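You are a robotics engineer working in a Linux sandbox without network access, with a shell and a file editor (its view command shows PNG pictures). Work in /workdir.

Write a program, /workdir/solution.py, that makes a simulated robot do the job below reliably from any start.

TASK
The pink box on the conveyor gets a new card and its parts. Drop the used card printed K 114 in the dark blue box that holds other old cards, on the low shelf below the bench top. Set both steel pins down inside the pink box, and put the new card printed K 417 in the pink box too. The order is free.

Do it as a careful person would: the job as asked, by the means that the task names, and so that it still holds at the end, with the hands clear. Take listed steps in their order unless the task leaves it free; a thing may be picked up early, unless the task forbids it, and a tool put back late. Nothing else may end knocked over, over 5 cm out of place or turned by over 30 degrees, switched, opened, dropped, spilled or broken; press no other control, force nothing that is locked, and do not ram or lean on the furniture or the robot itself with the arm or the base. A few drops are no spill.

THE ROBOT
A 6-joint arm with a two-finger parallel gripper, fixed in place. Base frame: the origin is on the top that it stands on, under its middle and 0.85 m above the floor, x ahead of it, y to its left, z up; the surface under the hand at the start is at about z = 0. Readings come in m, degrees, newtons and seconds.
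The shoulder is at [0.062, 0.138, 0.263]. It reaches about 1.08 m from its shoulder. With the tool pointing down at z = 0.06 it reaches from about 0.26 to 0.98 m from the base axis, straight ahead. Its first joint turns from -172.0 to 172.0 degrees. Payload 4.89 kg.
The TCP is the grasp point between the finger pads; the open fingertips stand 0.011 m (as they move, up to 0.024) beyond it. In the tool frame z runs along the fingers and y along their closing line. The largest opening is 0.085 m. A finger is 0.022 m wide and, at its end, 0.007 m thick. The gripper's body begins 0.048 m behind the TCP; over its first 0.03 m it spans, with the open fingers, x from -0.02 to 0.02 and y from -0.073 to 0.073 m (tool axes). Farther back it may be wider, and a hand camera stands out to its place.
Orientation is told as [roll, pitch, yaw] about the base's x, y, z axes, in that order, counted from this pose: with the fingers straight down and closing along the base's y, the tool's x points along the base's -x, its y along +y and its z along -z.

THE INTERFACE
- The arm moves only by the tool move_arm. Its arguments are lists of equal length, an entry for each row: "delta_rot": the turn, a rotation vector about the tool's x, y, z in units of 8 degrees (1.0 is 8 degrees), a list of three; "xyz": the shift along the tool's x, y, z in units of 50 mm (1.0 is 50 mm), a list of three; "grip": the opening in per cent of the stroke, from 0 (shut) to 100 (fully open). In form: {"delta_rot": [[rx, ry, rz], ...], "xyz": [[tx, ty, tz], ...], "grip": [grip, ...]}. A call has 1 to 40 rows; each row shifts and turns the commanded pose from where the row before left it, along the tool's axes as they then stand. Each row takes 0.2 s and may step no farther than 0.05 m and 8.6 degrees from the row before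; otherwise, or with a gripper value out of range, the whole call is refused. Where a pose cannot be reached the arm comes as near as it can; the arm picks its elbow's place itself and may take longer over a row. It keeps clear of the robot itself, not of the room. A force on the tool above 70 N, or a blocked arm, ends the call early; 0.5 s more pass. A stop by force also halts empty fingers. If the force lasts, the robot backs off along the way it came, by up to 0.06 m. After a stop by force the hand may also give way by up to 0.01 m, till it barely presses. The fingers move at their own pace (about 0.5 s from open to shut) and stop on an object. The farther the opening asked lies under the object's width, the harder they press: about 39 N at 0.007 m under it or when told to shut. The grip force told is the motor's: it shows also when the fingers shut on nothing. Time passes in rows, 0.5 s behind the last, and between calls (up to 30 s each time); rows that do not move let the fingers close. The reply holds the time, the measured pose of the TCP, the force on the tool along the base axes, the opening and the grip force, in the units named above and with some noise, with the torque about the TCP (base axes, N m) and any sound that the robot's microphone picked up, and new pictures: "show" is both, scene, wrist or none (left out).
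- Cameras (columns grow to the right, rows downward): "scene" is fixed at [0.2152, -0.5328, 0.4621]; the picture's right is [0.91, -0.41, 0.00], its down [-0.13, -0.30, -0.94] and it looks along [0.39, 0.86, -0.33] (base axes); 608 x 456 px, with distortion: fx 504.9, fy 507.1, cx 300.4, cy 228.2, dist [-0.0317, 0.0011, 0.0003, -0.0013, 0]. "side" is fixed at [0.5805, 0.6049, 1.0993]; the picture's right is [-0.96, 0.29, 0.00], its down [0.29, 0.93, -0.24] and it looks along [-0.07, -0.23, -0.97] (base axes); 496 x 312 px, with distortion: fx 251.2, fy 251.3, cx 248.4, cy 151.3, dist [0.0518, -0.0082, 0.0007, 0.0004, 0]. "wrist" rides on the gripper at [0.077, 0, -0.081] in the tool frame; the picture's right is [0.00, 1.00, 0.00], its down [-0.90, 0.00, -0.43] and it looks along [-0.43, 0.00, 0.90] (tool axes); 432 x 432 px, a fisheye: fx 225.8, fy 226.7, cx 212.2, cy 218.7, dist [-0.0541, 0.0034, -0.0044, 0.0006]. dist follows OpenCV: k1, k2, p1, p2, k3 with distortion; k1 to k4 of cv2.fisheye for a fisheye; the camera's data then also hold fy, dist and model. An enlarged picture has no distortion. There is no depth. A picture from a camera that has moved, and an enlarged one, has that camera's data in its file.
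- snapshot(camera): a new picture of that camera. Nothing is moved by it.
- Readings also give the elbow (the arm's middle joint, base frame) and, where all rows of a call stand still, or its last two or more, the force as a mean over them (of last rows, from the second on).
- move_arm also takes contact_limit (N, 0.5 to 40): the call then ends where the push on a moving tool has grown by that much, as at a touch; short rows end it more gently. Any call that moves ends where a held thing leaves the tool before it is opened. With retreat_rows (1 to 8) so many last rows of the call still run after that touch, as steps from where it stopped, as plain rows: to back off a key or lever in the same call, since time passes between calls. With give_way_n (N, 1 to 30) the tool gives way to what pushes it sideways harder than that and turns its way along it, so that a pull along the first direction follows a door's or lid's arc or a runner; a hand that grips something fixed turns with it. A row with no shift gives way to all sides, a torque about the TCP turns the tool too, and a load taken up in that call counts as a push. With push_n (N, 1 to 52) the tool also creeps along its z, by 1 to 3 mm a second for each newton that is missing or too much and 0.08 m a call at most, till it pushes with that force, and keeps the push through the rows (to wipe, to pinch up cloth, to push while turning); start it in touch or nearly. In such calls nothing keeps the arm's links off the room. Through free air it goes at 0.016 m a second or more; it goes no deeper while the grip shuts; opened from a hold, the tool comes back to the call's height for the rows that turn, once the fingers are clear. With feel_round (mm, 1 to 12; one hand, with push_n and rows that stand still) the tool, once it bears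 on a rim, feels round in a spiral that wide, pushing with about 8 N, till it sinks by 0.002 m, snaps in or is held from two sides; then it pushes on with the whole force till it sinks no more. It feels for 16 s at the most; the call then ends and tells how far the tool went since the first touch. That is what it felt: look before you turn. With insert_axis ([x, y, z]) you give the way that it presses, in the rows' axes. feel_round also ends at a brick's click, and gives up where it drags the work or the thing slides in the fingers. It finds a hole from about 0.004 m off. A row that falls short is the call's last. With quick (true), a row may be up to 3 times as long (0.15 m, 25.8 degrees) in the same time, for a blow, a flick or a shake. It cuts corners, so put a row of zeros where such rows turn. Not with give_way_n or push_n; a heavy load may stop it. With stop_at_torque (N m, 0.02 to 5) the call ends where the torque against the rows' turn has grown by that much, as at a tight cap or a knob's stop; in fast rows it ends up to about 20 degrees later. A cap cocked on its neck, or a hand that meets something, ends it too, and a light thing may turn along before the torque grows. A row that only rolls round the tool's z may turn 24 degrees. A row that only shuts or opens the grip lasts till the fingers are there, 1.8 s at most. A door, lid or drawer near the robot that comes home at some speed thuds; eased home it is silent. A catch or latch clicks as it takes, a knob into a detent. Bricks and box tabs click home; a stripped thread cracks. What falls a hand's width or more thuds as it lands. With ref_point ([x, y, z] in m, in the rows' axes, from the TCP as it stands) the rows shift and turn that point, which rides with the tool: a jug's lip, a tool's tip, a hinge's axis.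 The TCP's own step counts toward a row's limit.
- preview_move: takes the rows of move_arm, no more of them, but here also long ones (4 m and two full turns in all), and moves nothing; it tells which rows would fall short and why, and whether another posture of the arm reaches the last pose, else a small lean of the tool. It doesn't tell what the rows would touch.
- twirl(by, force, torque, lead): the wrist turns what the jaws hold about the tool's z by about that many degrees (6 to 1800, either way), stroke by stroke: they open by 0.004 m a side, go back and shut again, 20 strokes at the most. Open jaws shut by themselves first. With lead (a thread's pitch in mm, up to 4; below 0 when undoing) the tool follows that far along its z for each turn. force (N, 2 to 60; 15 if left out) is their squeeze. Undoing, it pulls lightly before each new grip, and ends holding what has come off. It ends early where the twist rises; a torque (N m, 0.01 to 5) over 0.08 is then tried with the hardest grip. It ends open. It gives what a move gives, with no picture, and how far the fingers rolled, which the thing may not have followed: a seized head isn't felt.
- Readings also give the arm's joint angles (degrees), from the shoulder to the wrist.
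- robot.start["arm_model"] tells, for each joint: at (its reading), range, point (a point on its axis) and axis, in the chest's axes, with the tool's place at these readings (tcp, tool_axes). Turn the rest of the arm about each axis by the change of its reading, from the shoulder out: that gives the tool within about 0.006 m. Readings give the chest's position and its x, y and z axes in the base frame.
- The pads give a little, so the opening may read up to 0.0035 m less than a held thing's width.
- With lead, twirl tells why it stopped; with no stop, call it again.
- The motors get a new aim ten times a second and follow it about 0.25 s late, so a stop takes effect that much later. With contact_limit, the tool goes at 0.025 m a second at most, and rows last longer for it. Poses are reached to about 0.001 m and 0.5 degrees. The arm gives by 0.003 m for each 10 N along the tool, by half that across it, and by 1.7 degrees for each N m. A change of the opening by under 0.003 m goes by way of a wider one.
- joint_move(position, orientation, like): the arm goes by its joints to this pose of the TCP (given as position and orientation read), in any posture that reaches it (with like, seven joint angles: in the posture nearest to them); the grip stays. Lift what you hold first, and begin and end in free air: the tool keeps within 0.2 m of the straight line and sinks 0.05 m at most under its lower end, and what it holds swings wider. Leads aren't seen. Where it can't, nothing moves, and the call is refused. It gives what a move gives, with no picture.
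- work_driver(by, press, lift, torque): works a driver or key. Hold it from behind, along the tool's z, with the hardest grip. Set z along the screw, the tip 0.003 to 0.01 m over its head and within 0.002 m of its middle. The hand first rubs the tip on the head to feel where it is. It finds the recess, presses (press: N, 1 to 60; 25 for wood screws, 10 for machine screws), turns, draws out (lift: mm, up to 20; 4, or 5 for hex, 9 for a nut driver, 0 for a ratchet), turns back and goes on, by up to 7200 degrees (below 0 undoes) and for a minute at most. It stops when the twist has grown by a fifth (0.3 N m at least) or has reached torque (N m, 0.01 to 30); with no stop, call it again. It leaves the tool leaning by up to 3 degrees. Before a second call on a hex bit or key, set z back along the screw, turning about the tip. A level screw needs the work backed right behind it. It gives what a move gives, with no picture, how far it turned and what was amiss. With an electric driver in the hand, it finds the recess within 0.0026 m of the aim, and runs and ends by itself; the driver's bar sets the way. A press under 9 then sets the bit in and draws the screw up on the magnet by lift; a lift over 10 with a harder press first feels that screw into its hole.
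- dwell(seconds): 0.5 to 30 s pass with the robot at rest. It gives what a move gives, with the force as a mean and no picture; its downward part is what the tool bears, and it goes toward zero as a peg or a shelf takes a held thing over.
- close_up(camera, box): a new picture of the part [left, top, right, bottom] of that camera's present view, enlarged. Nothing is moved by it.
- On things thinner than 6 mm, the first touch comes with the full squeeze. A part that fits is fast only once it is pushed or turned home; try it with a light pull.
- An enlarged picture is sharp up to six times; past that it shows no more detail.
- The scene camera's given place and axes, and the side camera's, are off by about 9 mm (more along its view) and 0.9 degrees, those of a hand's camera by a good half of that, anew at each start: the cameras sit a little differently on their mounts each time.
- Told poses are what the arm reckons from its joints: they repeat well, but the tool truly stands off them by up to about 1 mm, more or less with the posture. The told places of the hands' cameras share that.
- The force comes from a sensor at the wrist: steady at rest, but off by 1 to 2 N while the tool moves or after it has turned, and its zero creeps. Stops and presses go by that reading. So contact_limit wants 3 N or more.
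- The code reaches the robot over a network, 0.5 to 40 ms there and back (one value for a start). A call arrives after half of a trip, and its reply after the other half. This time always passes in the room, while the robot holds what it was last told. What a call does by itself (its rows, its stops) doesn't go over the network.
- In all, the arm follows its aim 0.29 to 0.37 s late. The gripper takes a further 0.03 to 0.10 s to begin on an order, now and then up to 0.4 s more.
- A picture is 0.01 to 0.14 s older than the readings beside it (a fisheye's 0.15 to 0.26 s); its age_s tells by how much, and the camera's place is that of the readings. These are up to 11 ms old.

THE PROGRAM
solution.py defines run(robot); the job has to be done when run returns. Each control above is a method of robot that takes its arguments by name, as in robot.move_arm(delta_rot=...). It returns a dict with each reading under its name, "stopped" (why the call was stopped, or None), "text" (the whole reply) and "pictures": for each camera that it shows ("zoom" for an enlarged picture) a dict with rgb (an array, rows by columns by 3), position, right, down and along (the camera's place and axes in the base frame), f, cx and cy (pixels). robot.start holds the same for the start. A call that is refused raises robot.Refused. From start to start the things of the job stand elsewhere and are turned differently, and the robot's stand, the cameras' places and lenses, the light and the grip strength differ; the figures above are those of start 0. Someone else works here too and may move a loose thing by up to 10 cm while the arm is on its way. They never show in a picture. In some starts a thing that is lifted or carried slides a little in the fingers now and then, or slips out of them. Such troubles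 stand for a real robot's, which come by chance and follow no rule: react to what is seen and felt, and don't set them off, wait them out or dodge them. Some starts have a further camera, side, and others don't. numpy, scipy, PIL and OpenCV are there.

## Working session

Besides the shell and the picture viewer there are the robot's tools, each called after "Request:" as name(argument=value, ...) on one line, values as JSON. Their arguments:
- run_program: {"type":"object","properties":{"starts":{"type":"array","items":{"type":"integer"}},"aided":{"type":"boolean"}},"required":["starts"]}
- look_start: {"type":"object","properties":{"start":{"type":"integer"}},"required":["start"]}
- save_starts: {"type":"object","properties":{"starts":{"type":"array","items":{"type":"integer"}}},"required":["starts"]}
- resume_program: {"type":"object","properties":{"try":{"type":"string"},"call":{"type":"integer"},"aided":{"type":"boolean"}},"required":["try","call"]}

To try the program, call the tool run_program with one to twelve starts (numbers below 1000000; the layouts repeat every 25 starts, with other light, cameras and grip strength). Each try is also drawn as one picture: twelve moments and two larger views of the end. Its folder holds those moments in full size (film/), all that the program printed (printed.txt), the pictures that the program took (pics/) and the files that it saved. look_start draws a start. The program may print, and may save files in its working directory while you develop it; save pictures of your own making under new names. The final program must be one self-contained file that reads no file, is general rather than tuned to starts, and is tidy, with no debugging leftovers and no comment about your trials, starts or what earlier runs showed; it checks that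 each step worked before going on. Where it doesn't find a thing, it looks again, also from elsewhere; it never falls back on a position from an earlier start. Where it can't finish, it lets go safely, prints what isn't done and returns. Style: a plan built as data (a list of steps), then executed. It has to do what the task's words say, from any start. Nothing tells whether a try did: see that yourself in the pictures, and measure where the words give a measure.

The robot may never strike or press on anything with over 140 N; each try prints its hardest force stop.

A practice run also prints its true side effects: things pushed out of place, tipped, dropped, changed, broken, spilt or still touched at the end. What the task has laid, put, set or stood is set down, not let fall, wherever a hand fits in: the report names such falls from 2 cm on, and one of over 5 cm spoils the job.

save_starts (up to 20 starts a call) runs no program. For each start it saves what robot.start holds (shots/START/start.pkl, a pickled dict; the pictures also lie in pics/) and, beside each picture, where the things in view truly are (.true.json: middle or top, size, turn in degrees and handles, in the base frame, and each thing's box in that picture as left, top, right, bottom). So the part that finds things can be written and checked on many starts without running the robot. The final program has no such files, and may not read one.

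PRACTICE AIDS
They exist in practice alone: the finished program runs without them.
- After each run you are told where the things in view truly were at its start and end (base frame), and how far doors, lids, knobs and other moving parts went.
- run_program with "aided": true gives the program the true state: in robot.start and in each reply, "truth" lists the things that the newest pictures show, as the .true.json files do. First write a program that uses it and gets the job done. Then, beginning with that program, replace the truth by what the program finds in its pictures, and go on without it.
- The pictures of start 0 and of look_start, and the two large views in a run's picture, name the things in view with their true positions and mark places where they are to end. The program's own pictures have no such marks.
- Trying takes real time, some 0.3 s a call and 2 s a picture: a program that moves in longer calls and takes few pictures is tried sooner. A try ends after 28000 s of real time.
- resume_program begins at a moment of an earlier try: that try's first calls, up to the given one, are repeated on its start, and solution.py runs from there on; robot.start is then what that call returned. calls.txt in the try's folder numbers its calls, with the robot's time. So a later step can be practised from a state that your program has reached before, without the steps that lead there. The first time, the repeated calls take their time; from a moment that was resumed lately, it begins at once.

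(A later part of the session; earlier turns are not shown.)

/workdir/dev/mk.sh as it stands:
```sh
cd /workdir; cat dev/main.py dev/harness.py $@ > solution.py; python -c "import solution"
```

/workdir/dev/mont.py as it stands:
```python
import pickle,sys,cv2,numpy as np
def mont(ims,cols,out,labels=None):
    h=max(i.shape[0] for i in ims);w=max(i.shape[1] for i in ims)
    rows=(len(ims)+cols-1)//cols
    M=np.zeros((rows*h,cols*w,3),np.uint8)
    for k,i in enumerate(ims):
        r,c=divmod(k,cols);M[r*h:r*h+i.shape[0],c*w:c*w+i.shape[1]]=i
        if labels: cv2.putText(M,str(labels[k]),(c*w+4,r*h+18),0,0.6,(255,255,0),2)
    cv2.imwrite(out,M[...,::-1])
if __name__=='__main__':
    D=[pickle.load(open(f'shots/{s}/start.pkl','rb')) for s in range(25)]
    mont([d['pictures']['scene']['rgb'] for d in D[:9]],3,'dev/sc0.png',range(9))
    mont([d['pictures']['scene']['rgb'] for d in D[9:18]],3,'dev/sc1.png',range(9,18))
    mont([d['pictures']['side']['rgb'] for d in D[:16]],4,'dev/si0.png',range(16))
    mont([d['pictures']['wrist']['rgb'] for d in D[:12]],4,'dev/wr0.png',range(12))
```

Request:
run_program(starts=[200,201,202,203,204,205,208,213,215,216])

```text
start 200: the program ran to its end; ended at 218 s after 119 calls; force stops 0; side effects: none; picture: runs/021_start200/film.png
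truly, at the start (base frame, m): used card middle [0.67, 0.245, 0.125], turned 0.0 degrees; small plastic box middle [0.315, 0.419, -0.223], turned -151.0 degrees; steel pin middle [0.868, 0.043, 0.027], turned 47.0 degrees; plastic box middle [0.2, 0.7, 0.074], turned 0.0 degrees; steel pin middle [0.918, 0.04, 0.027], turned 52.0 degrees; box card middle [0.67, 0.33, 0.125], turned 0.0 degrees; right card clip middle [0.345, 0.612, 0.06], turned to -0.0 degrees (shut 0.0, open 12.0)
truly, at the end (base frame, m): used card middle [0.307, 0.416, -0.292], turned 123.0 degrees; small plastic box middle [0.315, 0.419, -0.223], turned -151.0 degrees; steel pin middle [0.244, 0.685, 0.027], turned 45.0 degrees; plastic box middle [0.2, 0.7, 0.074], turned 0.0 degrees; steel pin middle [0.244, 0.62, 0.027], turned 52.0 degrees; box card middle [0.2, 0.77, 0.004], turned -1.0 degrees; right card clip middle [0.345, 0.612, 0.06], turned to -0.0 degrees (shut 0.0, open 12.0); conveyor roller middle [0.339, 0.705, -0.025], turned to 0.0 degrees (shut 0.0, open 360.0); conveyor roller middle [0.395, 0.705, -0.025], turned to 0.0 degrees (shut 0.0, open 360.0); conveyor roller middle [0.451, 0.705, -0.025], turned to 0.0 degrees (shut 0.0, open 360.0); clamp jaw middle [0.14, 1.007, 0.068], slid to 0.0 (shut 0.0, open 0.04); conveyor roller middle [0.003, 0.705, -0.025], turned to 0.0 degrees (shut 0.0, open 360.0); conveyor roller middle [0.505, 0.705, -0.025], turned to 0.0 degrees (shut 0.0, open 360.0)
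truly, parts that move: right card clip turns from 0 (shut) to 12 (open) degrees: -0 at the start, -0 to -0 on the way, -0 at the end; conveyor roller turns from 0 (shut) to 360 (open) degrees: 0 at the start, 0 to 0 on the way, 0 at the end; conveyor roller turns from 0 (shut) to 360 (open) degrees: 0 at the start, 0 to 0 on the way, 0 at the end; conveyor roller turns from 0 (shut) to 360 (open) degrees: 0 at the start, 0 to 0 on the way, 0 at the end; conveyor roller turns from 0 (shut) to 360 (open) degrees: 0 at the start, 0 to 0 on the way, 0 at the end; conveyor roller turns from 0 (shut) to 360 (open) degrees: 0 at the start, 0 to 0 on the way, 0 at the end; conveyor roller turns from 0 (shut) to 360 (open) degrees: 0 at the start, 0 to 0 on the way, 0 at the end; conveyor roller turns from 0 (shut) to 360 (open) degrees: 0 at the start, 0 to 0 on the way, 0 at the end
All steps are done.

start 201: the program ran to its end; ended at 260 s after 154 calls; force stops 0; side effects: none; picture: runs/021_start201/film.png
truly, at the start (base frame, m): used card middle [0.647, -0.301, 0.125], turned -45.0 degrees; small plastic box middle [0.513, 0.073, -0.223], turned 126.0 degrees; steel pin middle [0.632, -0.595, 0.027], turned 2.0 degrees; plastic box middle [0.636, 0.354, 0.074], turned -45.0 degrees; steel pin middle [0.665, -0.633, 0.027], turned 7.0 degrees; box card middle [0.707, -0.24, 0.125], turned -45.0 degrees; right card clip middle [0.677, 0.189, 0.06], turned to -0.0 degrees (shut 0.0, open 12.0)
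truly, at the end (base frame, m): used card middle [0.52, 0.049, -0.292], turned 33.0 degrees; small plastic box middle [0.513, 0.073, -0.223], turned 126.0 degrees; steel pin middle [0.657, 0.31, 0.027], turned 0.0 degrees; plastic box middle [0.636, 0.354, 0.074], turned -45.0 degrees; steel pin middle [0.611, 0.266, 0.016], turned -142.0 degrees; box card middle [0.684, 0.403, 0.004], turned -45.0 degrees; right card clip middle [0.677, 0.189, 0.06], turned to -0.0 degrees (shut 0.0, open 12.0); conveyor roller middle [0.738, 0.259, -0.025], turned to 0.0 degrees (shut 0.0, open 360.0); conveyor roller middle [0.778, 0.219, -0.025], turned to 0.0 degrees (shut 0.0, open 360.0); conveyor roller middle [0.817, 0.18, -0.025], turned to 0.0 degrees (shut 0.0, open 360.0); clamp jaw middle [0.812, 0.613, 0.068], slid to 0.0 (shut 0.0, open 0.04); conveyor roller middle [0.856, 0.141, -0.025], turned to 0.0 degrees (shut 0.0, open 360.0); conveyor roller middle [0.501, 0.496, -0.025], turned to 0.0 degrees (shut 0.0, open 360.0)
truly, parts that move: right card clip turns from 0 (shut) to 12 (open) degrees: -0 at the start, -0 to -0 on the way, -0 at the end; conveyor roller turns from 0 (shut) to 360 (open) degrees: 0 at the start, 0 to 0 on the way, 0 at the end; conveyor roller turns from 0 (shut) to 360 (open) degrees: 0 at the start, 0 to 0 on the way, 0 at the end; conveyor roller turns from 0 (shut) to 360 (open) degrees: 0 at the start, 0 to 0 on the way, 0 at the end; conveyor roller turns from 0 (shut) to 360 (open) degrees: 0 at the start, 0 to 0 on the way, 0 at the end; conveyor roller turns from 0 (shut) to 360 (open) degrees: 0 at the start, 0 to 0 on the way, 0 at the end; conveyor roller turns from 0 (shut) to 360 (open) degrees: 0 at the start, 0 to 0 on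 the way, 0 at the end; conveyor roller turns from 0 (shut) to 360 (open) degrees: 0 at the start, 0 to 0 on the way, 0 at the end
set the second pin in the pink box: the fingers are empty
All steps are done.

start 202: the program ran to its end; ended at 216 s after 116 calls; force stops 0; side effects: none; picture: runs/021_start202/film.png
truly, at the start (base frame, m): used card middle [0.647, -0.3, 0.125], turned -45.0 degrees; small plastic box middle [0.499, 0.099, -0.223], turned -14.0 degrees; steel pin middle [0.693, -0.534, 0.027], turned 2.0 degrees; plastic box middle [0.636, 0.354, 0.074], turned -45.0 degrees; steel pin middle [0.727, -0.572, 0.027], turned 7.0 degrees; box card middle [0.707, -0.24, 0.125], turned -45.0 degrees; right card clip middle [0.677, 0.189, 0.06], turned to -0.0 degrees (shut 0.0, open 12.0)
truly, at the end (base frame, m): used card middle [0.473, 0.1, -0.292], turned 76.0 degrees; small plastic box middle [0.499, 0.099, -0.223], turned -14.0 degrees; steel pin middle [0.658, 0.311, 0.027], turned 1.0 degrees; plastic box middle [0.636, 0.354, 0.074], turned -45.0 degrees; steel pin middle [0.613, 0.265, 0.027], turned 6.0 degrees; box card middle [0.685, 0.403, 0.004], turned -45.0 degrees; right card clip middle [0.677, 0.189, 0.06], turned to -0.0 degrees (shut 0.0, open 12.0); conveyor roller middle [0.738, 0.259, -0.025], turned to 0.0 degrees (shut 0.0, open 360.0); conveyor roller middle [0.778, 0.22, -0.025], turned to 0.0 degrees (shut 0.0, open 360.0); conveyor roller middle [0.817, 0.18, -0.025], turned to 0.0 degrees (shut 0.0, open 360.0); clamp jaw middle [0.811, 0.613, 0.068], slid to 0.0 (shut 0.0, open 0.04); conveyor roller middle [0.856, 0.142, -0.025], turned to 0.0 degrees (shut 0.0, open 360.0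); conveyor roller middle [0.5, 0.497, -0.025], turned to 0.0 degrees (shut 0.0, open 360.0)
truly, parts that move: right card clip turns from 0 (shut) to 12 (open) degrees: -0 at the start, -0 to -0 on the way, -0 at the end; conveyor roller turns from 0 (shut) to 360 (open) degrees: 0 at the start, 0 to 0 on the way, 0 at the end; conveyor roller turns from 0 (shut) to 360 (open) degrees: 0 at the start, 0 to 0 on the way, 0 at the end; conveyor roller turns from 0 (shut) to 360 (open) degrees: 0 at the start, 0 to 0 on the way, 0 at the end; conveyor roller turns from 0 (shut) to 360 (open) degrees: 0 at the start, 0 to 0 on the way, 0 at the end; conveyor roller turns from 0 (shut) to 360 (open) degrees: 0 at the start, 0 to 0 on the way, 0 at the end; conveyor roller turns from 0 (shut) to 360 (open) degrees: 0 at the start, 0 to 0 on the way, 0 at the end; conveyor roller turns from 0 (shut) to 360 (open) degrees: 0 at the start, 0 to 0 on the way, 0 at the end
All steps are done.

start 203: the program ran to its end; ended at 625 s after 443 calls; force stops 0; side effects: none; picture: runs/021_start203/film.png
truly, at the start (base frame, m): used card middle [0.647, -0.3, 0.125], turned -45.0 degrees; small plastic box middle [0.512, 0.047, -0.223], turned -179.0 degrees; steel pin middle [0.659, -0.568, 0.027], turned 2.0 degrees; plastic box middle [0.636, 0.354, 0.074], turned -45.0 degrees; steel pin middle [0.693, -0.606, 0.027], turned 7.0 degrees; box card middle [0.707, -0.24, 0.125], turned -45.0 degrees; parts bin middle [0.662, -0.273, 0.063], turned -45.0 degrees; right card clip middle [0.677, 0.189, 0.06], turned to -0.0 degrees (shut 0.0, open 12.0)
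truly, at the end (base frame, m): used card middle [0.507, 0.047, -0.292], turned 90.0 degrees; small plastic box middle [0.512, 0.047, -0.223], turned -179.0 degrees; steel pin middle [0.659, 0.311, 0.027], turned 1.0 degrees; plastic box middle [0.636, 0.354, 0.074], turned -45.0 degrees; steel pin middle [0.747, -0.451, 0.013], turned -42.0 degrees; box card middle [0.688, 0.404, 0.004], turned -45.0 degrees; right card clip middle [0.677, 0.189, 0.06], turned to -0.0 degrees (shut 0.0, open 12.0); conveyor roller middle [0.738, 0.259, -0.025], turned to 0.0 degrees (shut 0.0, open 360.0); conveyor roller middle [0.778, 0.22, -0.025], turned to 0.0 degrees (shut 0.0, open 360.0); conveyor roller middle [0.817, 0.18, -0.025], turned to 0.0 degrees (shut 0.0, open 360.0); clamp jaw middle [0.811, 0.613, 0.068], slid to 0.0 (shut 0.0, open 0.04); conveyor roller middle [0.856, 0.142, -0.025], turned to 0.0 degrees (shut 0.0, open 360.0); conveyor roller middle [0.5, 0.497, -0.025], turned to 0.0 degrees (shut 0.0, open 360.0)
truly, parts that move: right card clip turns from 0 (shut) to 12 (open) degrees: -0 at the start, -0 to -0 on the way, -0 at the end; conveyor roller turns from 0 (shut) to 360 (open) degrees: 0 at the start, 0 to 0 on the way, 0 at the end; conveyor roller turns from 0 (shut) to 360 (open) degrees: 0 at the start, 0 to 0 on the way, 0 at the end; conveyor roller turns from 0 (shut) to 360 (open) degrees: 0 at the start, 0 to 0 on the way, 0 at the end; conveyor roller turns from 0 (shut) to 360 (open) degrees: 0 at the start, 0 to 0 on the way, 0 at the end; conveyor roller turns from 0 (shut) to 360 (open) degrees: 0 at the start, 0 to 0 on the way, 0 at the end; conveyor roller turns from 0 (shut) to 360 (open) degrees: 0 at the start, 0 to 0 on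 the way, 0 at the end; conveyor roller turns from 0 (shut) to 360 (open) degrees: 0 at the start, 0 to 0 on the way, 0 at the end
set the second pin in the pink box: the fingers are empty
set the second pin in the pink box: the fingers are empty
set the second pin in the pink box: the fingers are empty
set the second pin in the pink box: the fingers are empty
check the pink box: fewer than 2 pins are seen in the pink box
check the pink box: fewer than 2 pins are seen in the pink box
check the pink box: fewer than 2 pins are seen in the pink box
check the pink box: fewer than 2 pins are seen in the pink box
Not done: set the second pin in the pink box; check the pink box

start 204: the program ran to its end; ended at 208 s after 116 calls; force stops 0; side effects: none; picture: runs/021_start204/film.png
truly, at the start (base frame, m): used card middle [0.245, -0.57, 0.125], turned -90.0 degrees; small plastic box middle [0.364, -0.152, -0.223], turned -171.0 degrees; steel pin middle [0.089, -0.768, 0.027], turned -43.0 degrees; plastic box middle [0.7, -0.1, 0.074], turned -90.0 degrees; steel pin middle [0.086, -0.818, 0.027], turned -38.0 degrees; box card middle [0.33, -0.57, 0.125], turned -90.0 degrees; parts tray middle [0.115, -0.82, 0.018], turned -90.0 degrees
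truly, at the end (base frame, m): used card middle [0.362, -0.152, -0.292], turned -78.0 degrees; small plastic box middle [0.364, -0.152, -0.223], turned -171.0 degrees; steel pin middle [0.685, -0.146, 0.027], turned -43.0 degrees; plastic box middle [0.7, -0.1, 0.074], turned -90.0 degrees; steel pin middle [0.62, -0.145, 0.027], turned -38.0 degrees; box card middle [0.77, -0.101, 0.004], turned -90.0 degrees; right card clip middle [0.612, -0.245, 0.06], turned to -0.0 degrees (shut 0.0, open 12.0); conveyor roller middle [0.705, -0.239, -0.025], turned to 0.0 degrees (shut 0.0, open 360.0); conveyor roller middle [0.705, -0.295, -0.025], turned to 0.0 degrees (shut 0.0, open 360.0); conveyor roller middle [0.705, -0.351, -0.025], turned to 0.0 degrees (shut 0.0, open 360.0); clamp jaw middle [1.007, -0.041, 0.068], slid to 0.0 (shut 0.0, open 0.04); conveyor roller middle [0.705, -0.405, -0.025], turned to 0.0 degrees (shut 0.0, open 360.0); conveyor roller middle [0.705, 0.097, -0.025], turned to 0.0 degrees (shut 0.0, open 360.0)
truly, parts that move: right card clip turns from 0 (shut) to 12 (open) degrees: -0 at the start, -0 to -0 on the way, -0 at the end; conveyor roller turns from 0 (shut) to 360 (open) degrees: 0 at the start, 0 to 0 on the way, 0 at the end; conveyor roller turns from 0 (shut) to 360 (open) degrees: 0 at the start, 0 to 0 on the way, 0 at the end; conveyor roller turns from 0 (shut) to 360 (open) degrees: 0 at the start, 0 to 0 on the way, 0 at the end; conveyor roller turns from 0 (shut) to 360 (open) degrees: 0 at the start, 0 to 0 on the way, 0 at the end; conveyor roller turns from 0 (shut) to 360 (open) degrees: 0 at the start, 0 to 0 on the way, 0 at the end; conveyor roller turns from 0 (shut) to 360 (open) degrees: 0 at the start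, 0 to 0 on the way, 0 at the end; conveyor roller turns from 0 (shut) to 360 (open) degrees: 0 at the start, 0 to 0 on the way, 0 at the end
All steps are done.

start 205: the program ran to its end; ended at 346 s after 176 calls; force stops 0; side effects: pin was dropped, not set down; picture: runs/021_start205/film.png
truly, at the start (base frame, m): used card middle [0.67, 0.245, 0.125], turned 0.0 degrees; small plastic box middle [0.334, 0.418, -0.223], turned 23.0 degrees; steel pin middle [0.868, 0.163, 0.027], turned 47.0 degrees; plastic box middle [0.2, 0.7, 0.074], turned 0.0 degrees; steel pin middle [0.918, 0.16, 0.027], turned 52.0 degrees; box card middle [0.67, 0.33, 0.125], turned 0.0 degrees; right card clip middle [0.345, 0.612, 0.06], turned to -0.0 degrees (shut 0.0, open 12.0)
truly, at the end (base frame, m): used card middle [0.308, 0.402, -0.292], turned 115.0 degrees; small plastic box middle [0.334, 0.418, -0.223], turned 23.0 degrees; steel pin middle [0.243, 0.685, 0.027], turned 45.0 degrees; plastic box middle [0.2, 0.7, 0.074], turned 0.0 degrees; steel pin middle [0.875, 0.226, 0.017], turned 106.0 degrees; box card middle [0.2, 0.77, 0.004], turned 0.0 degrees; right card clip middle [0.345, 0.612, 0.06], turned to -0.0 degrees (shut 0.0, open 12.0); conveyor roller middle [0.339, 0.705, -0.025], turned to 0.0 degrees (shut 0.0, open 360.0); conveyor roller middle [0.395, 0.705, -0.025], turned to 0.0 degrees (shut 0.0, open 360.0); conveyor roller middle [0.451, 0.705, -0.025], turned to 0.0 degrees (shut 0.0, open 360.0); clamp jaw middle [0.14, 1.007, 0.068], slid to 0.0 (shut 0.0, open 0.04); conveyor roller middle [0.505, 0.705, -0.025], turned to 0.0 degrees (shut 0.0, open 360.0); conveyor roller middle [0.003, 0.705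, -0.025], turned to 0.0 degrees (shut 0.0, open 360.0)
truly, parts that move: right card clip turns from 0 (shut) to 12 (open) degrees: -0 at the start, -0 to -0 on the way, -0 at the end; conveyor roller turns from 0 (shut) to 360 (open) degrees: 0 at the start, 0 to 0 on the way, 0 at the end; conveyor roller turns from 0 (shut) to 360 (open) degrees: 0 at the start, 0 to 0 on the way, 0 at the end; conveyor roller turns from 0 (shut) to 360 (open) degrees: 0 at the start, 0 to 0 on the way, 0 at the end; conveyor roller turns from 0 (shut) to 360 (open) degrees: 0 at the start, 0 to 0 on the way, 0 at the end; conveyor roller turns from 0 (shut) to 360 (open) degrees: 0 at the start, 0 to 0 on the way, 0 at the end; conveyor roller turns from 0 (shut) to 360 (open) degrees: 0 at the start, 0 to 0 on the way, 0 at the end; conveyor roller turns from 0 (shut) to 360 (open) degrees: 0 at the start, 0 to 0 on the way, 0 at the end
set the first pin in the pink box: the fingers are empty
set the second pin in the pink box: the fingers are empty
set the second pin in the pink box: the fingers do not get round the pin
set the second pin in the pink box: the fingers do not get round the pin
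set the second pin in the pink box: the fingers do not get round the pin
check the pink box: fewer than 2 pins are seen in the pink box
check the pink box: fewer than 2 pins are seen in the pink box
check the pink box: fewer than 2 pins are seen in the pink box
check the pink box: fewer than 2 pins are seen in the pink box
Not done: set the second pin in the pink box; check the pink box

start 208: the program ran to its end; ended at 210 s after 119 calls; force stops 0; side effects: none; picture: runs/021_start208/film.png
truly, at the start (base frame, m): used card middle [0.647, -0.3, 0.125], turned -45.0 degrees; small plastic box middle [0.498, 0.106, -0.223], turned 47.0 degrees; steel pin middle [0.78, -0.49, 0.027], turned 2.0 degrees; plastic box middle [0.636, 0.354, 0.074], turned -45.0 degrees; steel pin middle [0.813, -0.528, 0.027], turned 7.0 degrees; box card middle [0.707, -0.24, 0.125], turned -45.0 degrees; right card clip middle [0.677, 0.189, 0.06], turned to -0.0 degrees (shut 0.0, open 12.0)
truly, at the end (base frame, m): used card middle [0.456, 0.084, -0.292], turned -43.0 degrees; small plastic box middle [0.498, 0.106, -0.223], turned 47.0 degrees; steel pin middle [0.656, 0.311, 0.027], turned 0.0 degrees; plastic box middle [0.636, 0.354, 0.074], turned -45.0 degrees; steel pin middle [0.611, 0.265, 0.027], turned 8.0 degrees; box card middle [0.686, 0.404, 0.004], turned -45.0 degrees; right card clip middle [0.677, 0.189, 0.06], turned to -0.0 degrees (shut 0.0, open 12.0); conveyor roller middle [0.738, 0.259, -0.025], turned to 0.0 degrees (shut 0.0, open 360.0); conveyor roller middle [0.778, 0.22, -0.025], turned to 0.0 degrees (shut 0.0, open 360.0); conveyor roller middle [0.817, 0.18, -0.025], turned to 0.0 degrees (shut 0.0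, open 360.0); clamp jaw middle [0.811, 0.613, 0.068], slid to 0.0 (shut 0.0, open 0.04); conveyor roller middle [0.856, 0.142, -0.025], turned to 0.0 degrees (shut 0.0, open 360.0); conveyor roller middle [0.5, 0.497, -0.025], turned to 0.0 degrees (shut 0.0, open 360.0)
truly, parts that move: right card clip turns from 0 (shut) to 12 (open) degrees: -0 at the start, -0 to -0 on the way, -0 at the end; conveyor roller turns from 0 (shut) to 360 (open) degrees: 0 at the start, 0 to 0 on the way, 0 at the end; conveyor roller turns from 0 (shut) to 360 (open) degrees: 0 at the start, 0 to 0 on the way, 0 at the end; conveyor roller turns from 0 (shut) to 360 (open) degrees: 0 at the start, 0 to 0 on the way, 0 at the end; conveyor roller turns from 0 (shut) to 360 (open) degrees: 0 at the start, 0 to 0 on the way, 0 at the end; conveyor roller turns from 0 (shut) to 360 (open) degrees: 0 at the start, 0 to 0 on the way, 0 at the end; conveyor roller turns from 0 (shut) to 360 (open) degrees: 0 at the start, 0 to 0 on the way, 0 at the end; conveyor roller turns from 0 (shut) to 360 (open) degrees: 0 at the start, 0 to 0 on the way, 0 at the end
All steps are done.

start 213: the program ran to its end; ended at 211 s after 119 calls; force stops 0; side effects: none; picture: runs/021_start213/film.png
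truly, at the start (base frame, m): used card middle [0.67, 0.245, 0.125], turned 0.0 degrees; small plastic box middle [0.251, 0.326, -0.223], turned 89.0 degrees; steel pin middle [0.868, 0.063, 0.027], turned 47.0 degrees; plastic box middle [0.2, 0.7, 0.074], turned 0.0 degrees; steel pin middle [0.918, 0.06, 0.027], turned 52.0 degrees; box card middle [0.67, 0.33, 0.125], turned 0.0 degrees
truly, at the end (base frame, m): used card middle [0.252, 0.325, -0.292], turned -2.0 degrees; small plastic box middle [0.251, 0.326, -0.223], turned 89.0 degrees; steel pin middle [0.244, 0.687, 0.027], turned 46.0 degrees; plastic box middle [0.2, 0.7, 0.074], turned 0.0 degrees; steel pin middle [0.245, 0.622, 0.027], turned 51.0 degrees; box card middle [0.201, 0.772, 0.004], turned 0.0 degrees; right card clip middle [0.345, 0.612, 0.06], turned to -0.0 degrees (shut 0.0, open 12.0); conveyor roller middle [0.339, 0.705, -0.025], turned to 0.0 degrees (shut 0.0, open 360.0); conveyor roller middle [0.395, 0.705, -0.025], turned to 0.0 degrees (shut 0.0, open 360.0); conveyor roller middle [0.451, 0.705, -0.025], turned to 0.0 degrees (shut 0.0, open 360.0); clamp jaw middle [0.14, 1.007, 0.068], slid to 0.0 (shut 0.0, open 0.04); conveyor roller middle [0.505, 0.705, -0.025], turned to 0.0 degrees (shut 0.0, open 360.0); conveyor roller middle [0.003, 0.705, -0.025], turned to 0.0 degrees (shut 0.0, open 360.0)
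truly, parts that move: right card clip turns from 0 (shut) to 12 (open) degrees: -0 at the start, -0 to -0 on the way, -0 at the end; conveyor roller turns from 0 (shut) to 360 (open) degrees: 0 at the start, 0 to 0 on the way, 0 at the end; conveyor roller turns from 0 (shut) to 360 (open) degrees: 0 at the start, 0 to 0 on the way, 0 at the end; conveyor roller turns from 0 (shut) to 360 (open) degrees: 0 at the start, 0 to 0 on the way, 0 at the end; conveyor roller turns from 0 (shut) to 360 (open) degrees: 0 at the start, 0 to 0 on the way, 0 at the end; conveyor roller turns from 0 (shut) to 360 (open) degrees: 0 at the start, 0 to 0 on the way, 0 at the end; conveyor roller turns from 0 (shut) to 360 (open) degrees: 0 at the start, 0 to 0 on the way, 0 at the end; conveyor roller turns from 0 (shut) to 360 (open) degrees: 0 at the start, 0 to 0 on the way, 0 at the end
All steps are done.

start 215: the program ran to its end; ended at 210 s after 119 calls; force stops 0; side effects: none; picture: runs/021_start215/film.png
truly, at the start (base frame, m): used card middle [0.67, 0.245, 0.125], turned 0.0 degrees; small plastic box middle [0.293, 0.381, -0.223], turned 103.0 degrees; steel pin middle [0.868, 0.074, 0.027], turned 47.0 degrees; plastic box middle [0.2, 0.7, 0.074], turned 0.0 degrees; steel pin middle [0.918, 0.071, 0.027], turned 52.0 degrees; box card middle [0.67, 0.33, 0.125], turned 0.0 degrees; parts bin middle [0.661, 0.275, 0.063], turned 0.0 degrees
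truly, at the end (base frame, m): used card middle [0.301, 0.363, -0.292], turned 12.0 degrees; small plastic box middle [0.293, 0.381, -0.223], turned 103.0 degrees; steel pin middle [0.244, 0.684, 0.027], turned 44.0 degrees; plastic box middle [0.2, 0.7, 0.074], turned 0.0 degrees; steel pin middle [0.244, 0.619, 0.027], turned 51.0 degrees; box card middle [0.199, 0.77, 0.004], turned 0.0 degrees; right card clip middle [0.345, 0.612, 0.06], turned to -0.0 degrees (shut 0.0, open 12.0); conveyor roller middle [0.339, 0.705, -0.025], turned to 0.0 degrees (shut 0.0, open 360.0); conveyor roller middle [0.395, 0.705, -0.025], turned to 0.0 degrees (shut 0.0, open 360.0); conveyor roller middle [0.451, 0.705, -0.025], turned to 0.0 degrees (shut 0.0, open 360.0); clamp jaw middle [0.14, 1.007, 0.068], slid to 0.0 (shut 0.0, open 0.04); conveyor roller middle [0.003, 0.705, -0.025], turned to 0.0 degrees (shut 0.0, open 360.0); conveyor roller middle [0.505, 0.705, -0.025], turned to 0.0 degrees (shut 0.0, open 360.0)
truly, parts that move: right card clip turns from 0 (shut) to 12 (open) degrees: -0 at the start, -0 to -0 on the way, -0 at the end; conveyor roller turns from 0 (shut) to 360 (open) degrees: 0 at the start, 0 to 0 on the way, 0 at the end; conveyor roller turns from 0 (shut) to 360 (open) degrees: 0 at the start, 0 to 0 on the way, 0 at the end; conveyor roller turns from 0 (shut) to 360 (open) degrees: 0 at the start, 0 to 0 on the way, 0 at the end; conveyor roller turns from 0 (shut) to 360 (open) degrees: 0 at the start, 0 to 0 on the way, 0 at the end; conveyor roller turns from 0 (shut) to 360 (open) degrees: 0 at the start, 0 to 0 on the way, 0 at the end; conveyor roller turns from 0 (shut) to 360 (open) degrees: 0 at the start, 0 to 0 on the way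, 0 at the end; conveyor roller turns from 0 (shut) to 360 (open) degrees: 0 at the start, 0 to 0 on the way, 0 at the end
All steps are done.

start 216: the program ran to its end; ended at 220 s after 119 calls; force stops 0; side effects: none; picture: runs/021_start216/film.png
truly, at the start (base frame, m): used card middle [0.647, -0.3, 0.125], turned -45.0 degrees; small plastic box middle [0.508, 0.064, -0.223], turned -19.0 degrees; steel pin middle [0.637, -0.59, 0.027], turned 2.0 degrees; plastic box middle [0.636, 0.354, 0.074], turned -45.0 degrees; steel pin middle [0.671, -0.628, 0.027], turned 7.0 degrees; box card middle [0.707, -0.24, 0.125], turned -45.0 degrees; right card clip middle [0.677, 0.189, 0.06], turned to -0.0 degrees (shut 0.0, open 12.0)
truly, at the end (base frame, m): used card middle [0.505, 0.065, -0.292], turned 70.0 degrees; small plastic box middle [0.508, 0.064, -0.223], turned -19.0 degrees; steel pin middle [0.658, 0.314, 0.027], turned 2.0 degrees; plastic box middle [0.636, 0.354, 0.074], turned -45.0 degrees; steel pin middle [0.611, 0.268, 0.027], turned 7.0 degrees; box card middle [0.688, 0.405, 0.004], turned -45.0 degrees; right card clip middle [0.677, 0.189, 0.06], turned to -0.0 degrees (shut 0.0, open 12.0); conveyor roller middle [0.738, 0.259, -0.025], turned to 0.0 degrees (shut 0.0, open 360.0); conveyor roller middle [0.778, 0.22, -0.025], turned to 0.0 degrees (shut 0.0, open 360.0); conveyor roller middle [0.817, 0.18, -0.025], turned to 0.0 degrees (shut 0.0, open 360.0); clamp jaw middle [0.811, 0.613, 0.068], slid to 0.0 (shut 0.0, open 0.04); conveyor roller middle [0.856, 0.142, -0.025], turned to 0.0 degrees (shut 0.0, open 360.0); conveyor roller middle [0.5, 0.497, -0.025], turned to 0.0 degrees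 (shut 0.0, open 360.0)
truly, parts that move: right card clip turns from 0 (shut) to 12 (open) degrees: -0 at the start, -0 to -0 on the way, -0 at the end; conveyor roller turns from 0 (shut) to 360 (open) degrees: 0 at the start, 0 to 0 on the way, 0 at the end; conveyor roller turns from 0 (shut) to 360 (open) degrees: 0 at the start, 0 to 0 on the way, 0 at the end; conveyor roller turns from 0 (shut) to 360 (open) degrees: 0 at the start, 0 to 0 on the way, 0 at the end; conveyor roller turns from 0 (shut) to 360 (open) degrees: 0 at the start, 0 to 0 on the way, 0 at the end; conveyor roller turns from 0 (shut) to 360 (open) degrees: 0 at the start, 0 to 0 on the way, 0 at the end; conveyor roller turns from 0 (shut) to 360 (open) degrees: 0 at the start, 0 to 0 on the way, 0 at the end; conveyor roller turns from 0 (shut) to 360 (open) degrees: 0 at the start, 0 to 0 on the way, 0 at the end
All steps are done.
```

```bash
cd /workdir && ls runs/021_start203 runs/021_start203/pics | head -150 | paste -sd' '; sed -n 95,130p runs/021_start203/calls.txt | cut -c1-200; cat dev/pm.py
```

```text
runs/021_start203: calls.txt film film.png pics printed.txt solution.py  runs/021_start203/pics: 000_scene.json 000_scene.png 000_side.json 000_side.png 000_wrist.json 000_wrist.png 003_wrist.json 003_wrist.png 007_wrist.json 007_wrist.png 012_zoom.json 012_zoom.png 017_zoom.json 017_zoom.png 022_zoom.json 022_zoom.png 027_zoom.json 027_zoom.png 031_wrist.json 031_wrist.png 033_zoom.json 033_zoom.png 038_zoom.json 038_zoom.png 058_zoom.json 058_zoom.png 064_zoom.json 064_zoom.png 074_wrist.json 074_wrist.png 083_zoom.json 083_zoom.png 087_wrist.json 087_wrist.png 090_zoom.json 090_zoom.png 102_wrist.json 102_wrist.png 111_zoom.json 111_zoom.png 114_wrist.json 114_wrist.png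 116_zoom.json 116_zoom.png 131_wrist.json 131_wrist.png 133_zoom.json 133_zoom.png 137_zoom.json 137_zoom.png 142_zoom.json 142_zoom.png 146_zoom.json 146_zoom.png 151_zoom.json 151_zoom.png 155_zoom.json 155_zoom.png 159_zoom.json 159_zoom.png 164_zoom.json 164_zoom.png 168_zoom.json 168_zoom.png 172_zoom.json 172_zoom.png 177_zoom.json 177_zoom.png 181_zoom.json 181_zoom.png 194_wrist.json 194_wrist.png 197_zoom.json 197_zoom.png 201_zoom.json 201_zoom.png 205_zoom.json 205_zoom.png 209_zoom.json 209_zoom.png 214_zoom.json 214_zoom.png 218_zoom.json 218_zoom.png 222_zoom.json 222_zoom.png 226_zoom.json 226_zoom.png 231_zoom.json 231_zoom.png 235_zoom.json 235_zoom.png 239_zoom.json 239_zoom.png 244_zoom.json 244_zoom.png 248_zoom.json 248_zoom.png 252_zoom.json 252_zoom.png 256_zoom.json 256_zoom.png 261_zoom.json 261_zoom.png 265_zoom.json 265_zoom.png 269_zoom.json 269_zoom.png 273_zoom.json 273_zoom.png 278_zoom.json 278_zoom.png 282_zoom.json 282_zoom.png 286_zoom.json 286_zoom.png 298_wrist.json 298_wrist.png 300_zoom.json 300_zoom.png 305_zoom.json 305_zoom.png 309_zoom.json 309_zoom.png 313_zoom.json 313_zoom.png 317_zoom.json 317_zoom.png 321_zoom.json 321_zoom.png 325_zoom.json 325_zoom.png 330_zoom.json 330_zoom.png 334_zoom.json 334_zoom.png 338_zoom.json 338_zoom.png 342_zoom.json 342_zoom.png 346_zoom.json
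95 175.8 s preview_move
96 177.2 s move_arm
97 183.5 s move_arm
98 185.0 s move_arm
99 186.7 s move_arm
100 188.2 s move_arm
101 190.6 s move_arm
102 190.8 s preview_move
103 194.5 s move_arm
104 194.6 s preview_move
105 197.7 s move_arm
106 197.7 s snapshot
107 199.2 s dwell
108 199.2 s close_up
109 199.8 s preview_move
110 203.1 s move_arm
111 204.1 s dwell
112 204.1 s close_up
113 205.4 s preview_move
114 207.7 s move_arm
115 208.7 s dwell
116 208.7 s close_up
117 209.9 s preview_move
118 213.4 s move_arm
119 214.4 s dwell
120 214.4 s close_up
121 215.8 s preview_move
122 218.7 s move_arm
123 219.7 s dwell
124 219.7 s close_up
125 221.0 s preview_move
126 223.1 s move_arm
127 224.1 s dwell
128 224.1 s close_up
129 224.4 s preview_move
130 226.7 s move_arm
import sys,glob,cv2,os
sys.path.insert(0,'dev')
from mont import mont
# usage: pm.py out cols size files...
out,cols,size=sys.argv[1],int(sys.argv[2]),int(sys.argv[3])
fs=sys.argv[4:]
ims=[]
for f in fs:
    i=cv2.imread(f)[...,::-1]; k=size/max(i.shape[:2]); ims.append(cv2.resize(i,None,fx=k,fy=k,interpolation=cv2.INTER_AREA if k<1 else cv2.INTER_CUBIC))
mont(ims,cols,out,[os.path.basename(f)[:-4] if 'film.png' not in f else f.split('/')[1] for f in fs])
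```

View /workdir/runs/021_start205/film.png

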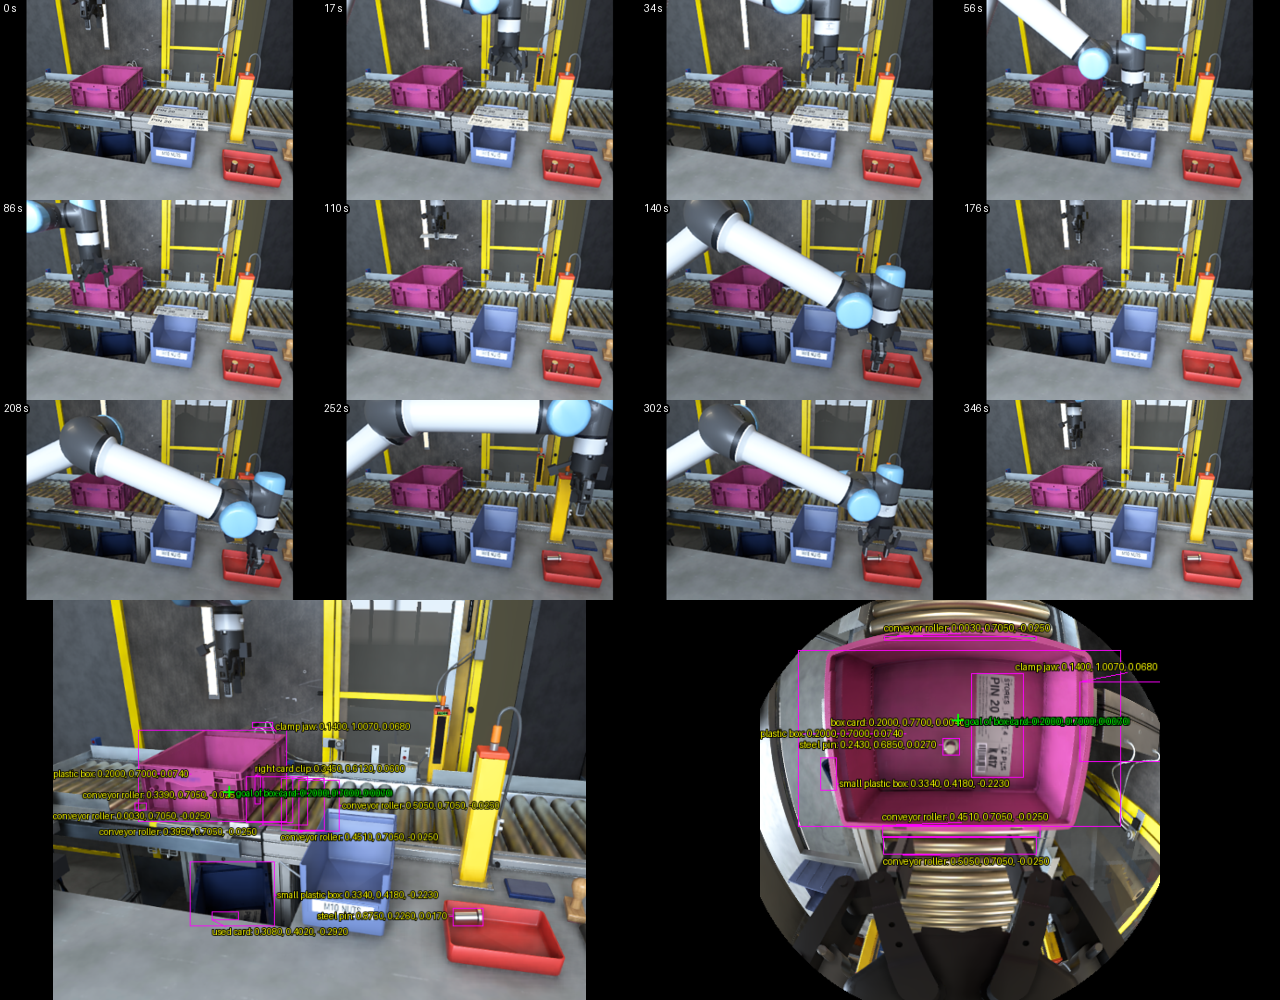

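```bash
cd /workdir && ls runs/021_start205/pics/*.png | sed 's/.*\///' | paste -sd' '; ls runs/021_start203/pics/*.png | sed 's/.*\///' | tail -28 | paste -sd' '; P=runs/021_start203/pics; python dev/pm.py /tmp/a.png 4 380 $P/116_zoom.png $P/131_wrist.png $P/177_zoom.png $P/181_zoom.png $P/194_wrist.png $P/286_zoom.png $P/298_wrist.png $(ls $P/*zoom.png | tail -5 | head -1); P=runs/021_start205/pics; python dev/pm.py /tmp/b.png 3 480 $(ls $P/*zoom.png | tail -9 | head -6)
```

```text
000_scene.png 000_side.png 000_wrist.png 003_wrist.png 007_wrist.png 011_wrist.png 016_zoom.png 021_zoom.png 026_zoom.png 031_zoom.png 035_wrist.png 037_zoom.png 042_zoom.png 061_zoom.png 066_zoom.png 076_wrist.png 085_zoom.png 089_wrist.png 092_zoom.png 105_wrist.png 107_zoom.png 119_wrist.png 128_zoom.png 131_wrist.png 133_zoom.png 146_wrist.png 148_zoom.png 163_wrist.png 165_zoom.png 179_wrist.png 181_zoom.png 196_zoom.png 200_zoom.png 205_zoom.png 209_zoom.png
355_zoom.png 359_zoom.png 363_zoom.png 367_zoom.png 372_zoom.png 376_zoom.png 380_zoom.png 384_zoom.png 388_zoom.png 392_zoom.png 397_zoom.png 401_zoom.png 405_zoom.png 409_zoom.png 413_zoom.png 417_zoom.png 422_zoom.png 426_zoom.png 430_zoom.png 434_zoom.png 438_zoom.png 443_zoom.png 459_zoom.png 463_zoom.png 476_zoom.png 480_zoom.png 484_zoom.png 488_zoom.png
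```

View /tmp/a.png

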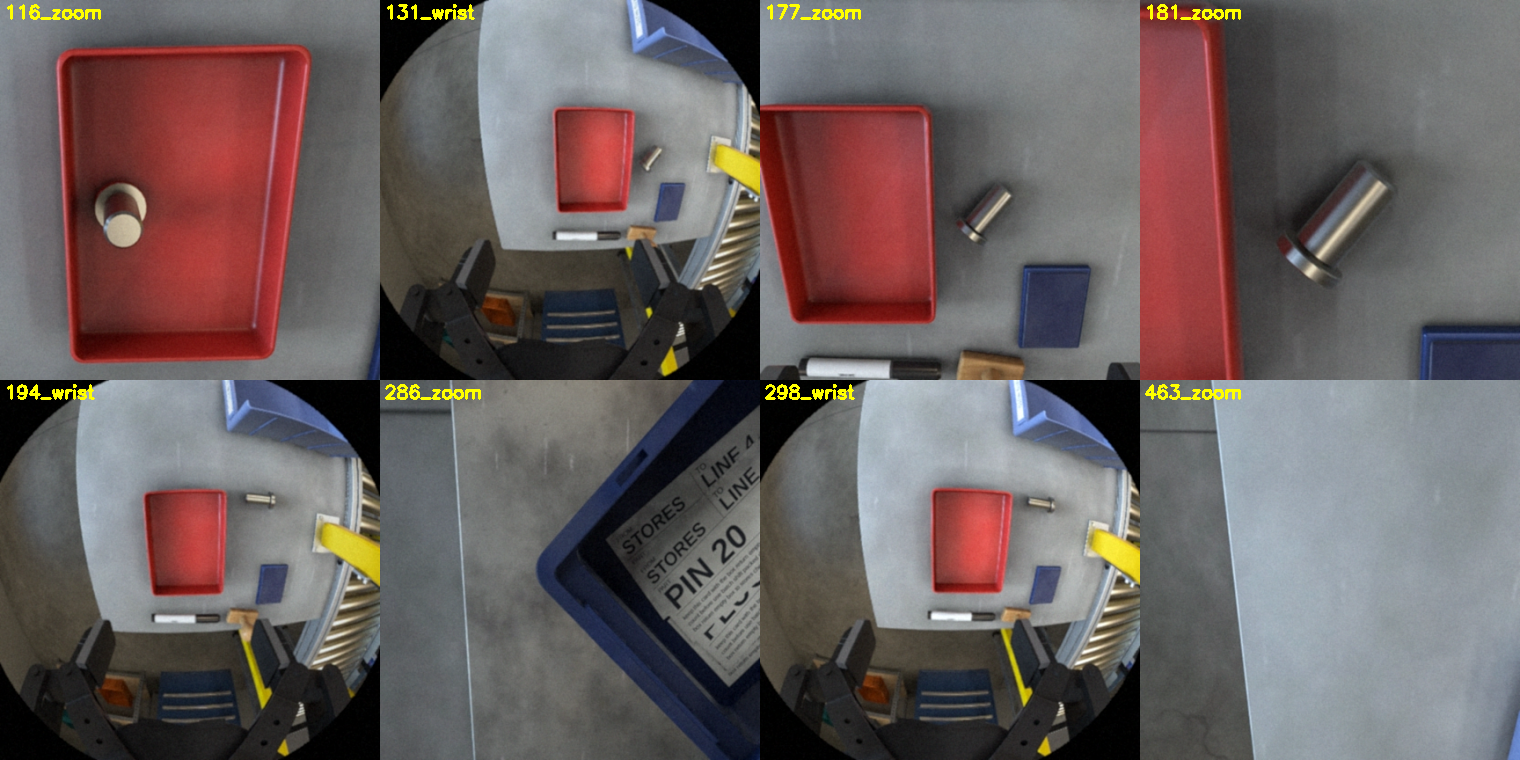

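View /tmp/b.png

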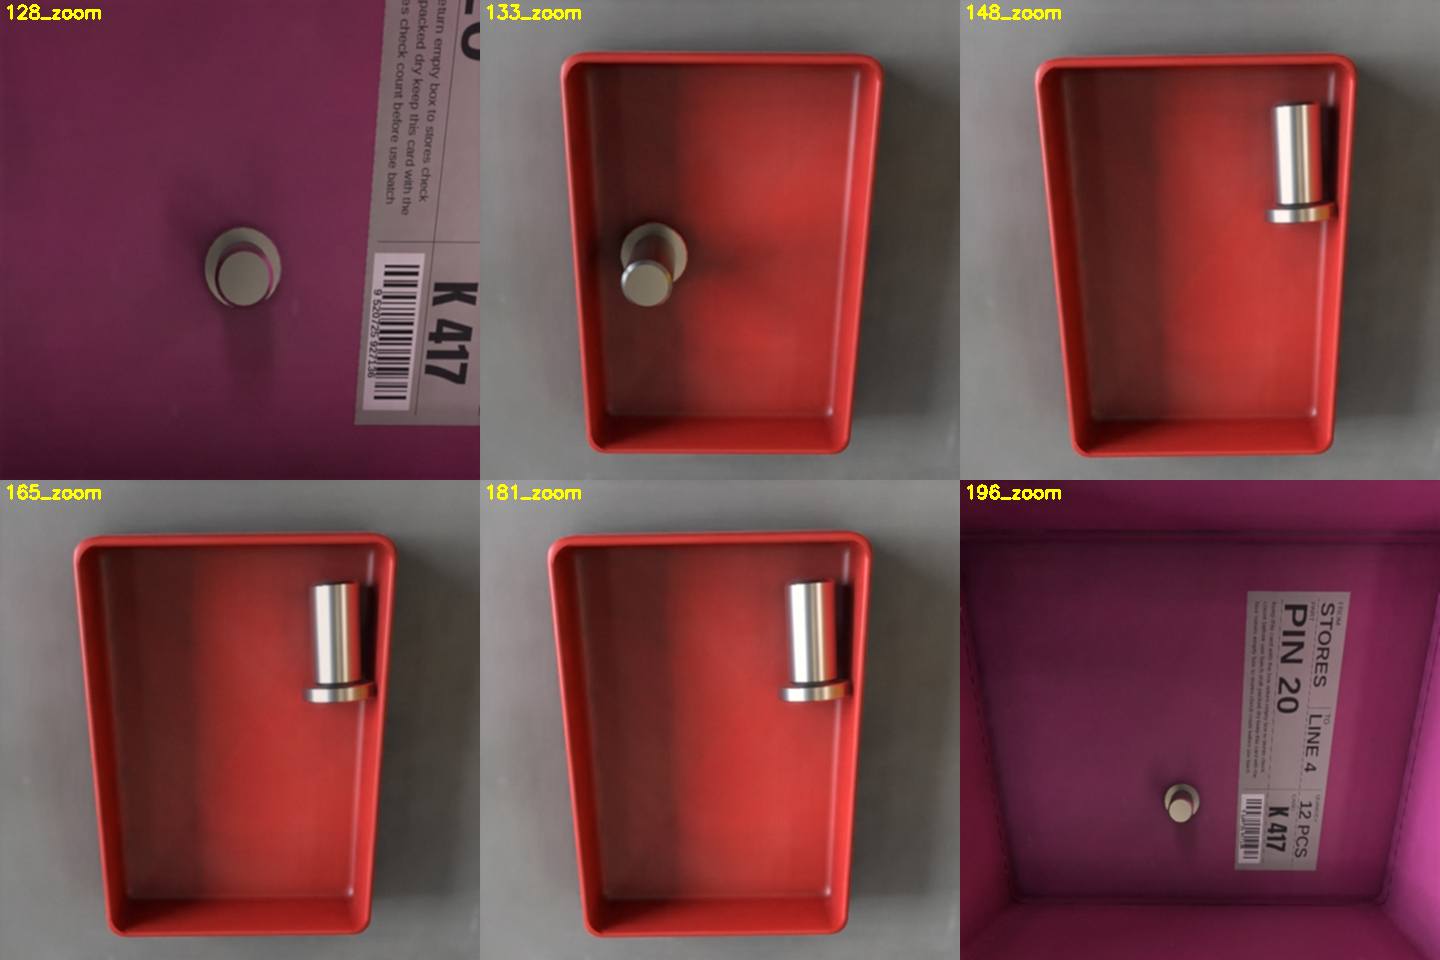

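```bash
cd /workdir && sh dev/mk.sh
```

```text
(no output)
```

Request:
run_program(starts=[203,205], aided=true)

```text
start 203: the program ran to its end; ended at 214 s after 116 calls; force stops 0; side effects: none; picture: runs/022_start203/film.png
truly, at the start (base frame, m): used card middle [0.647, -0.3, 0.125], turned -45.0 degrees; small plastic box middle [0.512, 0.047, -0.223], turned -179.0 degrees; steel pin middle [0.659, -0.568, 0.027], turned 2.0 degrees; plastic box middle [0.636, 0.354, 0.074], turned -45.0 degrees; steel pin middle [0.693, -0.606, 0.027], turned 7.0 degrees; box card middle [0.707, -0.24, 0.125], turned -45.0 degrees; parts bin middle [0.662, -0.273, 0.063], turned -45.0 degrees; right card clip middle [0.677, 0.189, 0.06], turned to -0.0 degrees (shut 0.0, open 12.0)
truly, at the end (base frame, m): used card middle [0.508, 0.044, -0.292], turned 89.0 degrees; small plastic box middle [0.512, 0.047, -0.223], turned -179.0 degrees; steel pin middle [0.658, 0.311, 0.027], turned 0.0 degrees; plastic box middle [0.636, 0.354, 0.074], turned -45.0 degrees; steel pin middle [0.612, 0.266, 0.027], turned 2.0 degrees; box card middle [0.687, 0.404, 0.004], turned -45.0 degrees; right card clip middle [0.677, 0.189, 0.06], turned to -0.0 degrees (shut 0.0, open 12.0); conveyor roller middle [0.738, 0.259, -0.025], turned to 0.0 degrees (shut 0.0, open 360.0); conveyor roller middle [0.778, 0.22, -0.025], turned to 0.0 degrees (shut 0.0, open 360.0); conveyor roller middle [0.817, 0.18, -0.025], turned to 0.0 degrees (shut 0.0, open 360.0); clamp jaw middle [0.811, 0.613, 0.068], slid to 0.0 (shut 0.0, open 0.04); conveyor roller middle [0.856, 0.142, -0.025], turned to 0.0 degrees (shut 0.0, open 360.0); conveyor roller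 middle [0.5, 0.497, -0.025], turned to 0.0 degrees (shut 0.0, open 360.0)
truly, parts that move: right card clip turns from 0 (shut) to 12 (open) degrees: -0 at the start, -0 to -0 on the way, -0 at the end; conveyor roller turns from 0 (shut) to 360 (open) degrees: 0 at the start, 0 to 0 on the way, 0 at the end; conveyor roller turns from 0 (shut) to 360 (open) degrees: 0 at the start, 0 to 0 on the way, 0 at the end; conveyor roller turns from 0 (shut) to 360 (open) degrees: 0 at the start, 0 to 0 on the way, 0 at the end; conveyor roller turns from 0 (shut) to 360 (open) degrees: 0 at the start, 0 to 0 on the way, 0 at the end; conveyor roller turns from 0 (shut) to 360 (open) degrees: 0 at the start, 0 to 0 on the way, 0 at the end; conveyor roller turns from 0 (shut) to 360 (open) degrees: 0 at the start, 0 to 0 on the way, 0 at the end; conveyor roller turns from 0 (shut) to 360 (open) degrees: 0 at the start, 0 to 0 on the way, 0 at the end
All steps are done.

start 205: the program ran to its end; ended at 211 s after 119 calls; force stops 0; side effects: none; picture: runs/022_start205/film.png
truly, at the start (base frame, m): used card middle [0.67, 0.245, 0.125], turned 0.0 degrees; small plastic box middle [0.334, 0.418, -0.223], turned 23.0 degrees; steel pin middle [0.868, 0.163, 0.027], turned 47.0 degrees; plastic box middle [0.2, 0.7, 0.074], turned 0.0 degrees; steel pin middle [0.918, 0.16, 0.027], turned 52.0 degrees; box card middle [0.67, 0.33, 0.125], turned 0.0 degrees; right card clip middle [0.345, 0.612, 0.06], turned to -0.0 degrees (shut 0.0, open 12.0)
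truly, at the end (base frame, m): used card middle [0.31, 0.402, -0.292], turned 115.0 degrees; small plastic box middle [0.334, 0.418, -0.223], turned 23.0 degrees; steel pin middle [0.244, 0.684, 0.027], turned 46.0 degrees; plastic box middle [0.2, 0.7, 0.074], turned 0.0 degrees; steel pin middle [0.245, 0.62, 0.027], turned 53.0 degrees; box card middle [0.199, 0.77, 0.004], turned 0.0 degrees; right card clip middle [0.345, 0.612, 0.06], turned to -0.0 degrees (shut 0.0, open 12.0); conveyor roller middle [0.339, 0.705, -0.025], turned to 0.0 degrees (shut 0.0, open 360.0); conveyor roller middle [0.395, 0.705, -0.025], turned to 0.0 degrees (shut 0.0, open 360.0); conveyor roller middle [0.451, 0.705, -0.025], turned to 0.0 degrees (shut 0.0, open 360.0); clamp jaw middle [0.14, 1.007, 0.068], slid to 0.0 (shut 0.0, open 0.04); conveyor roller middle [0.505, 0.705, -0.025], turned to 0.0 degrees (shut 0.0, open 360.0); conveyor roller middle [0.003, 0.705, -0.025], turned to 0.0 degrees (shut 0.0, open 360.0)
truly, parts that move: right card clip turns from 0 (shut) to 12 (open) degrees: -0 at the start, -0 to -0 on the way, -0 at the end; conveyor roller turns from 0 (shut) to 360 (open) degrees: 0 at the start, 0 to 0 on the way, 0 at the end; conveyor roller turns from 0 (shut) to 360 (open) degrees: 0 at the start, 0 to 0 on the way, 0 at the end; conveyor roller turns from 0 (shut) to 360 (open) degrees: 0 at the start, 0 to 0 on the way, 0 at the end; conveyor roller turns from 0 (shut) to 360 (open) degrees: 0 at the start, 0 to 0 on the way, 0 at the end; conveyor roller turns from 0 (shut) to 360 (open) degrees: 0 at the start, 0 to 0 on the way, 0 at the end; conveyor roller turns from 0 (shut) to 360 (open) degrees: 0 at the start, 0 to 0 on the way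, 0 at the end; conveyor roller turns from 0 (shut) to 360 (open) degrees: 0 at the start, 0 to 0 on the way, 0 at the end
All steps are done.
```

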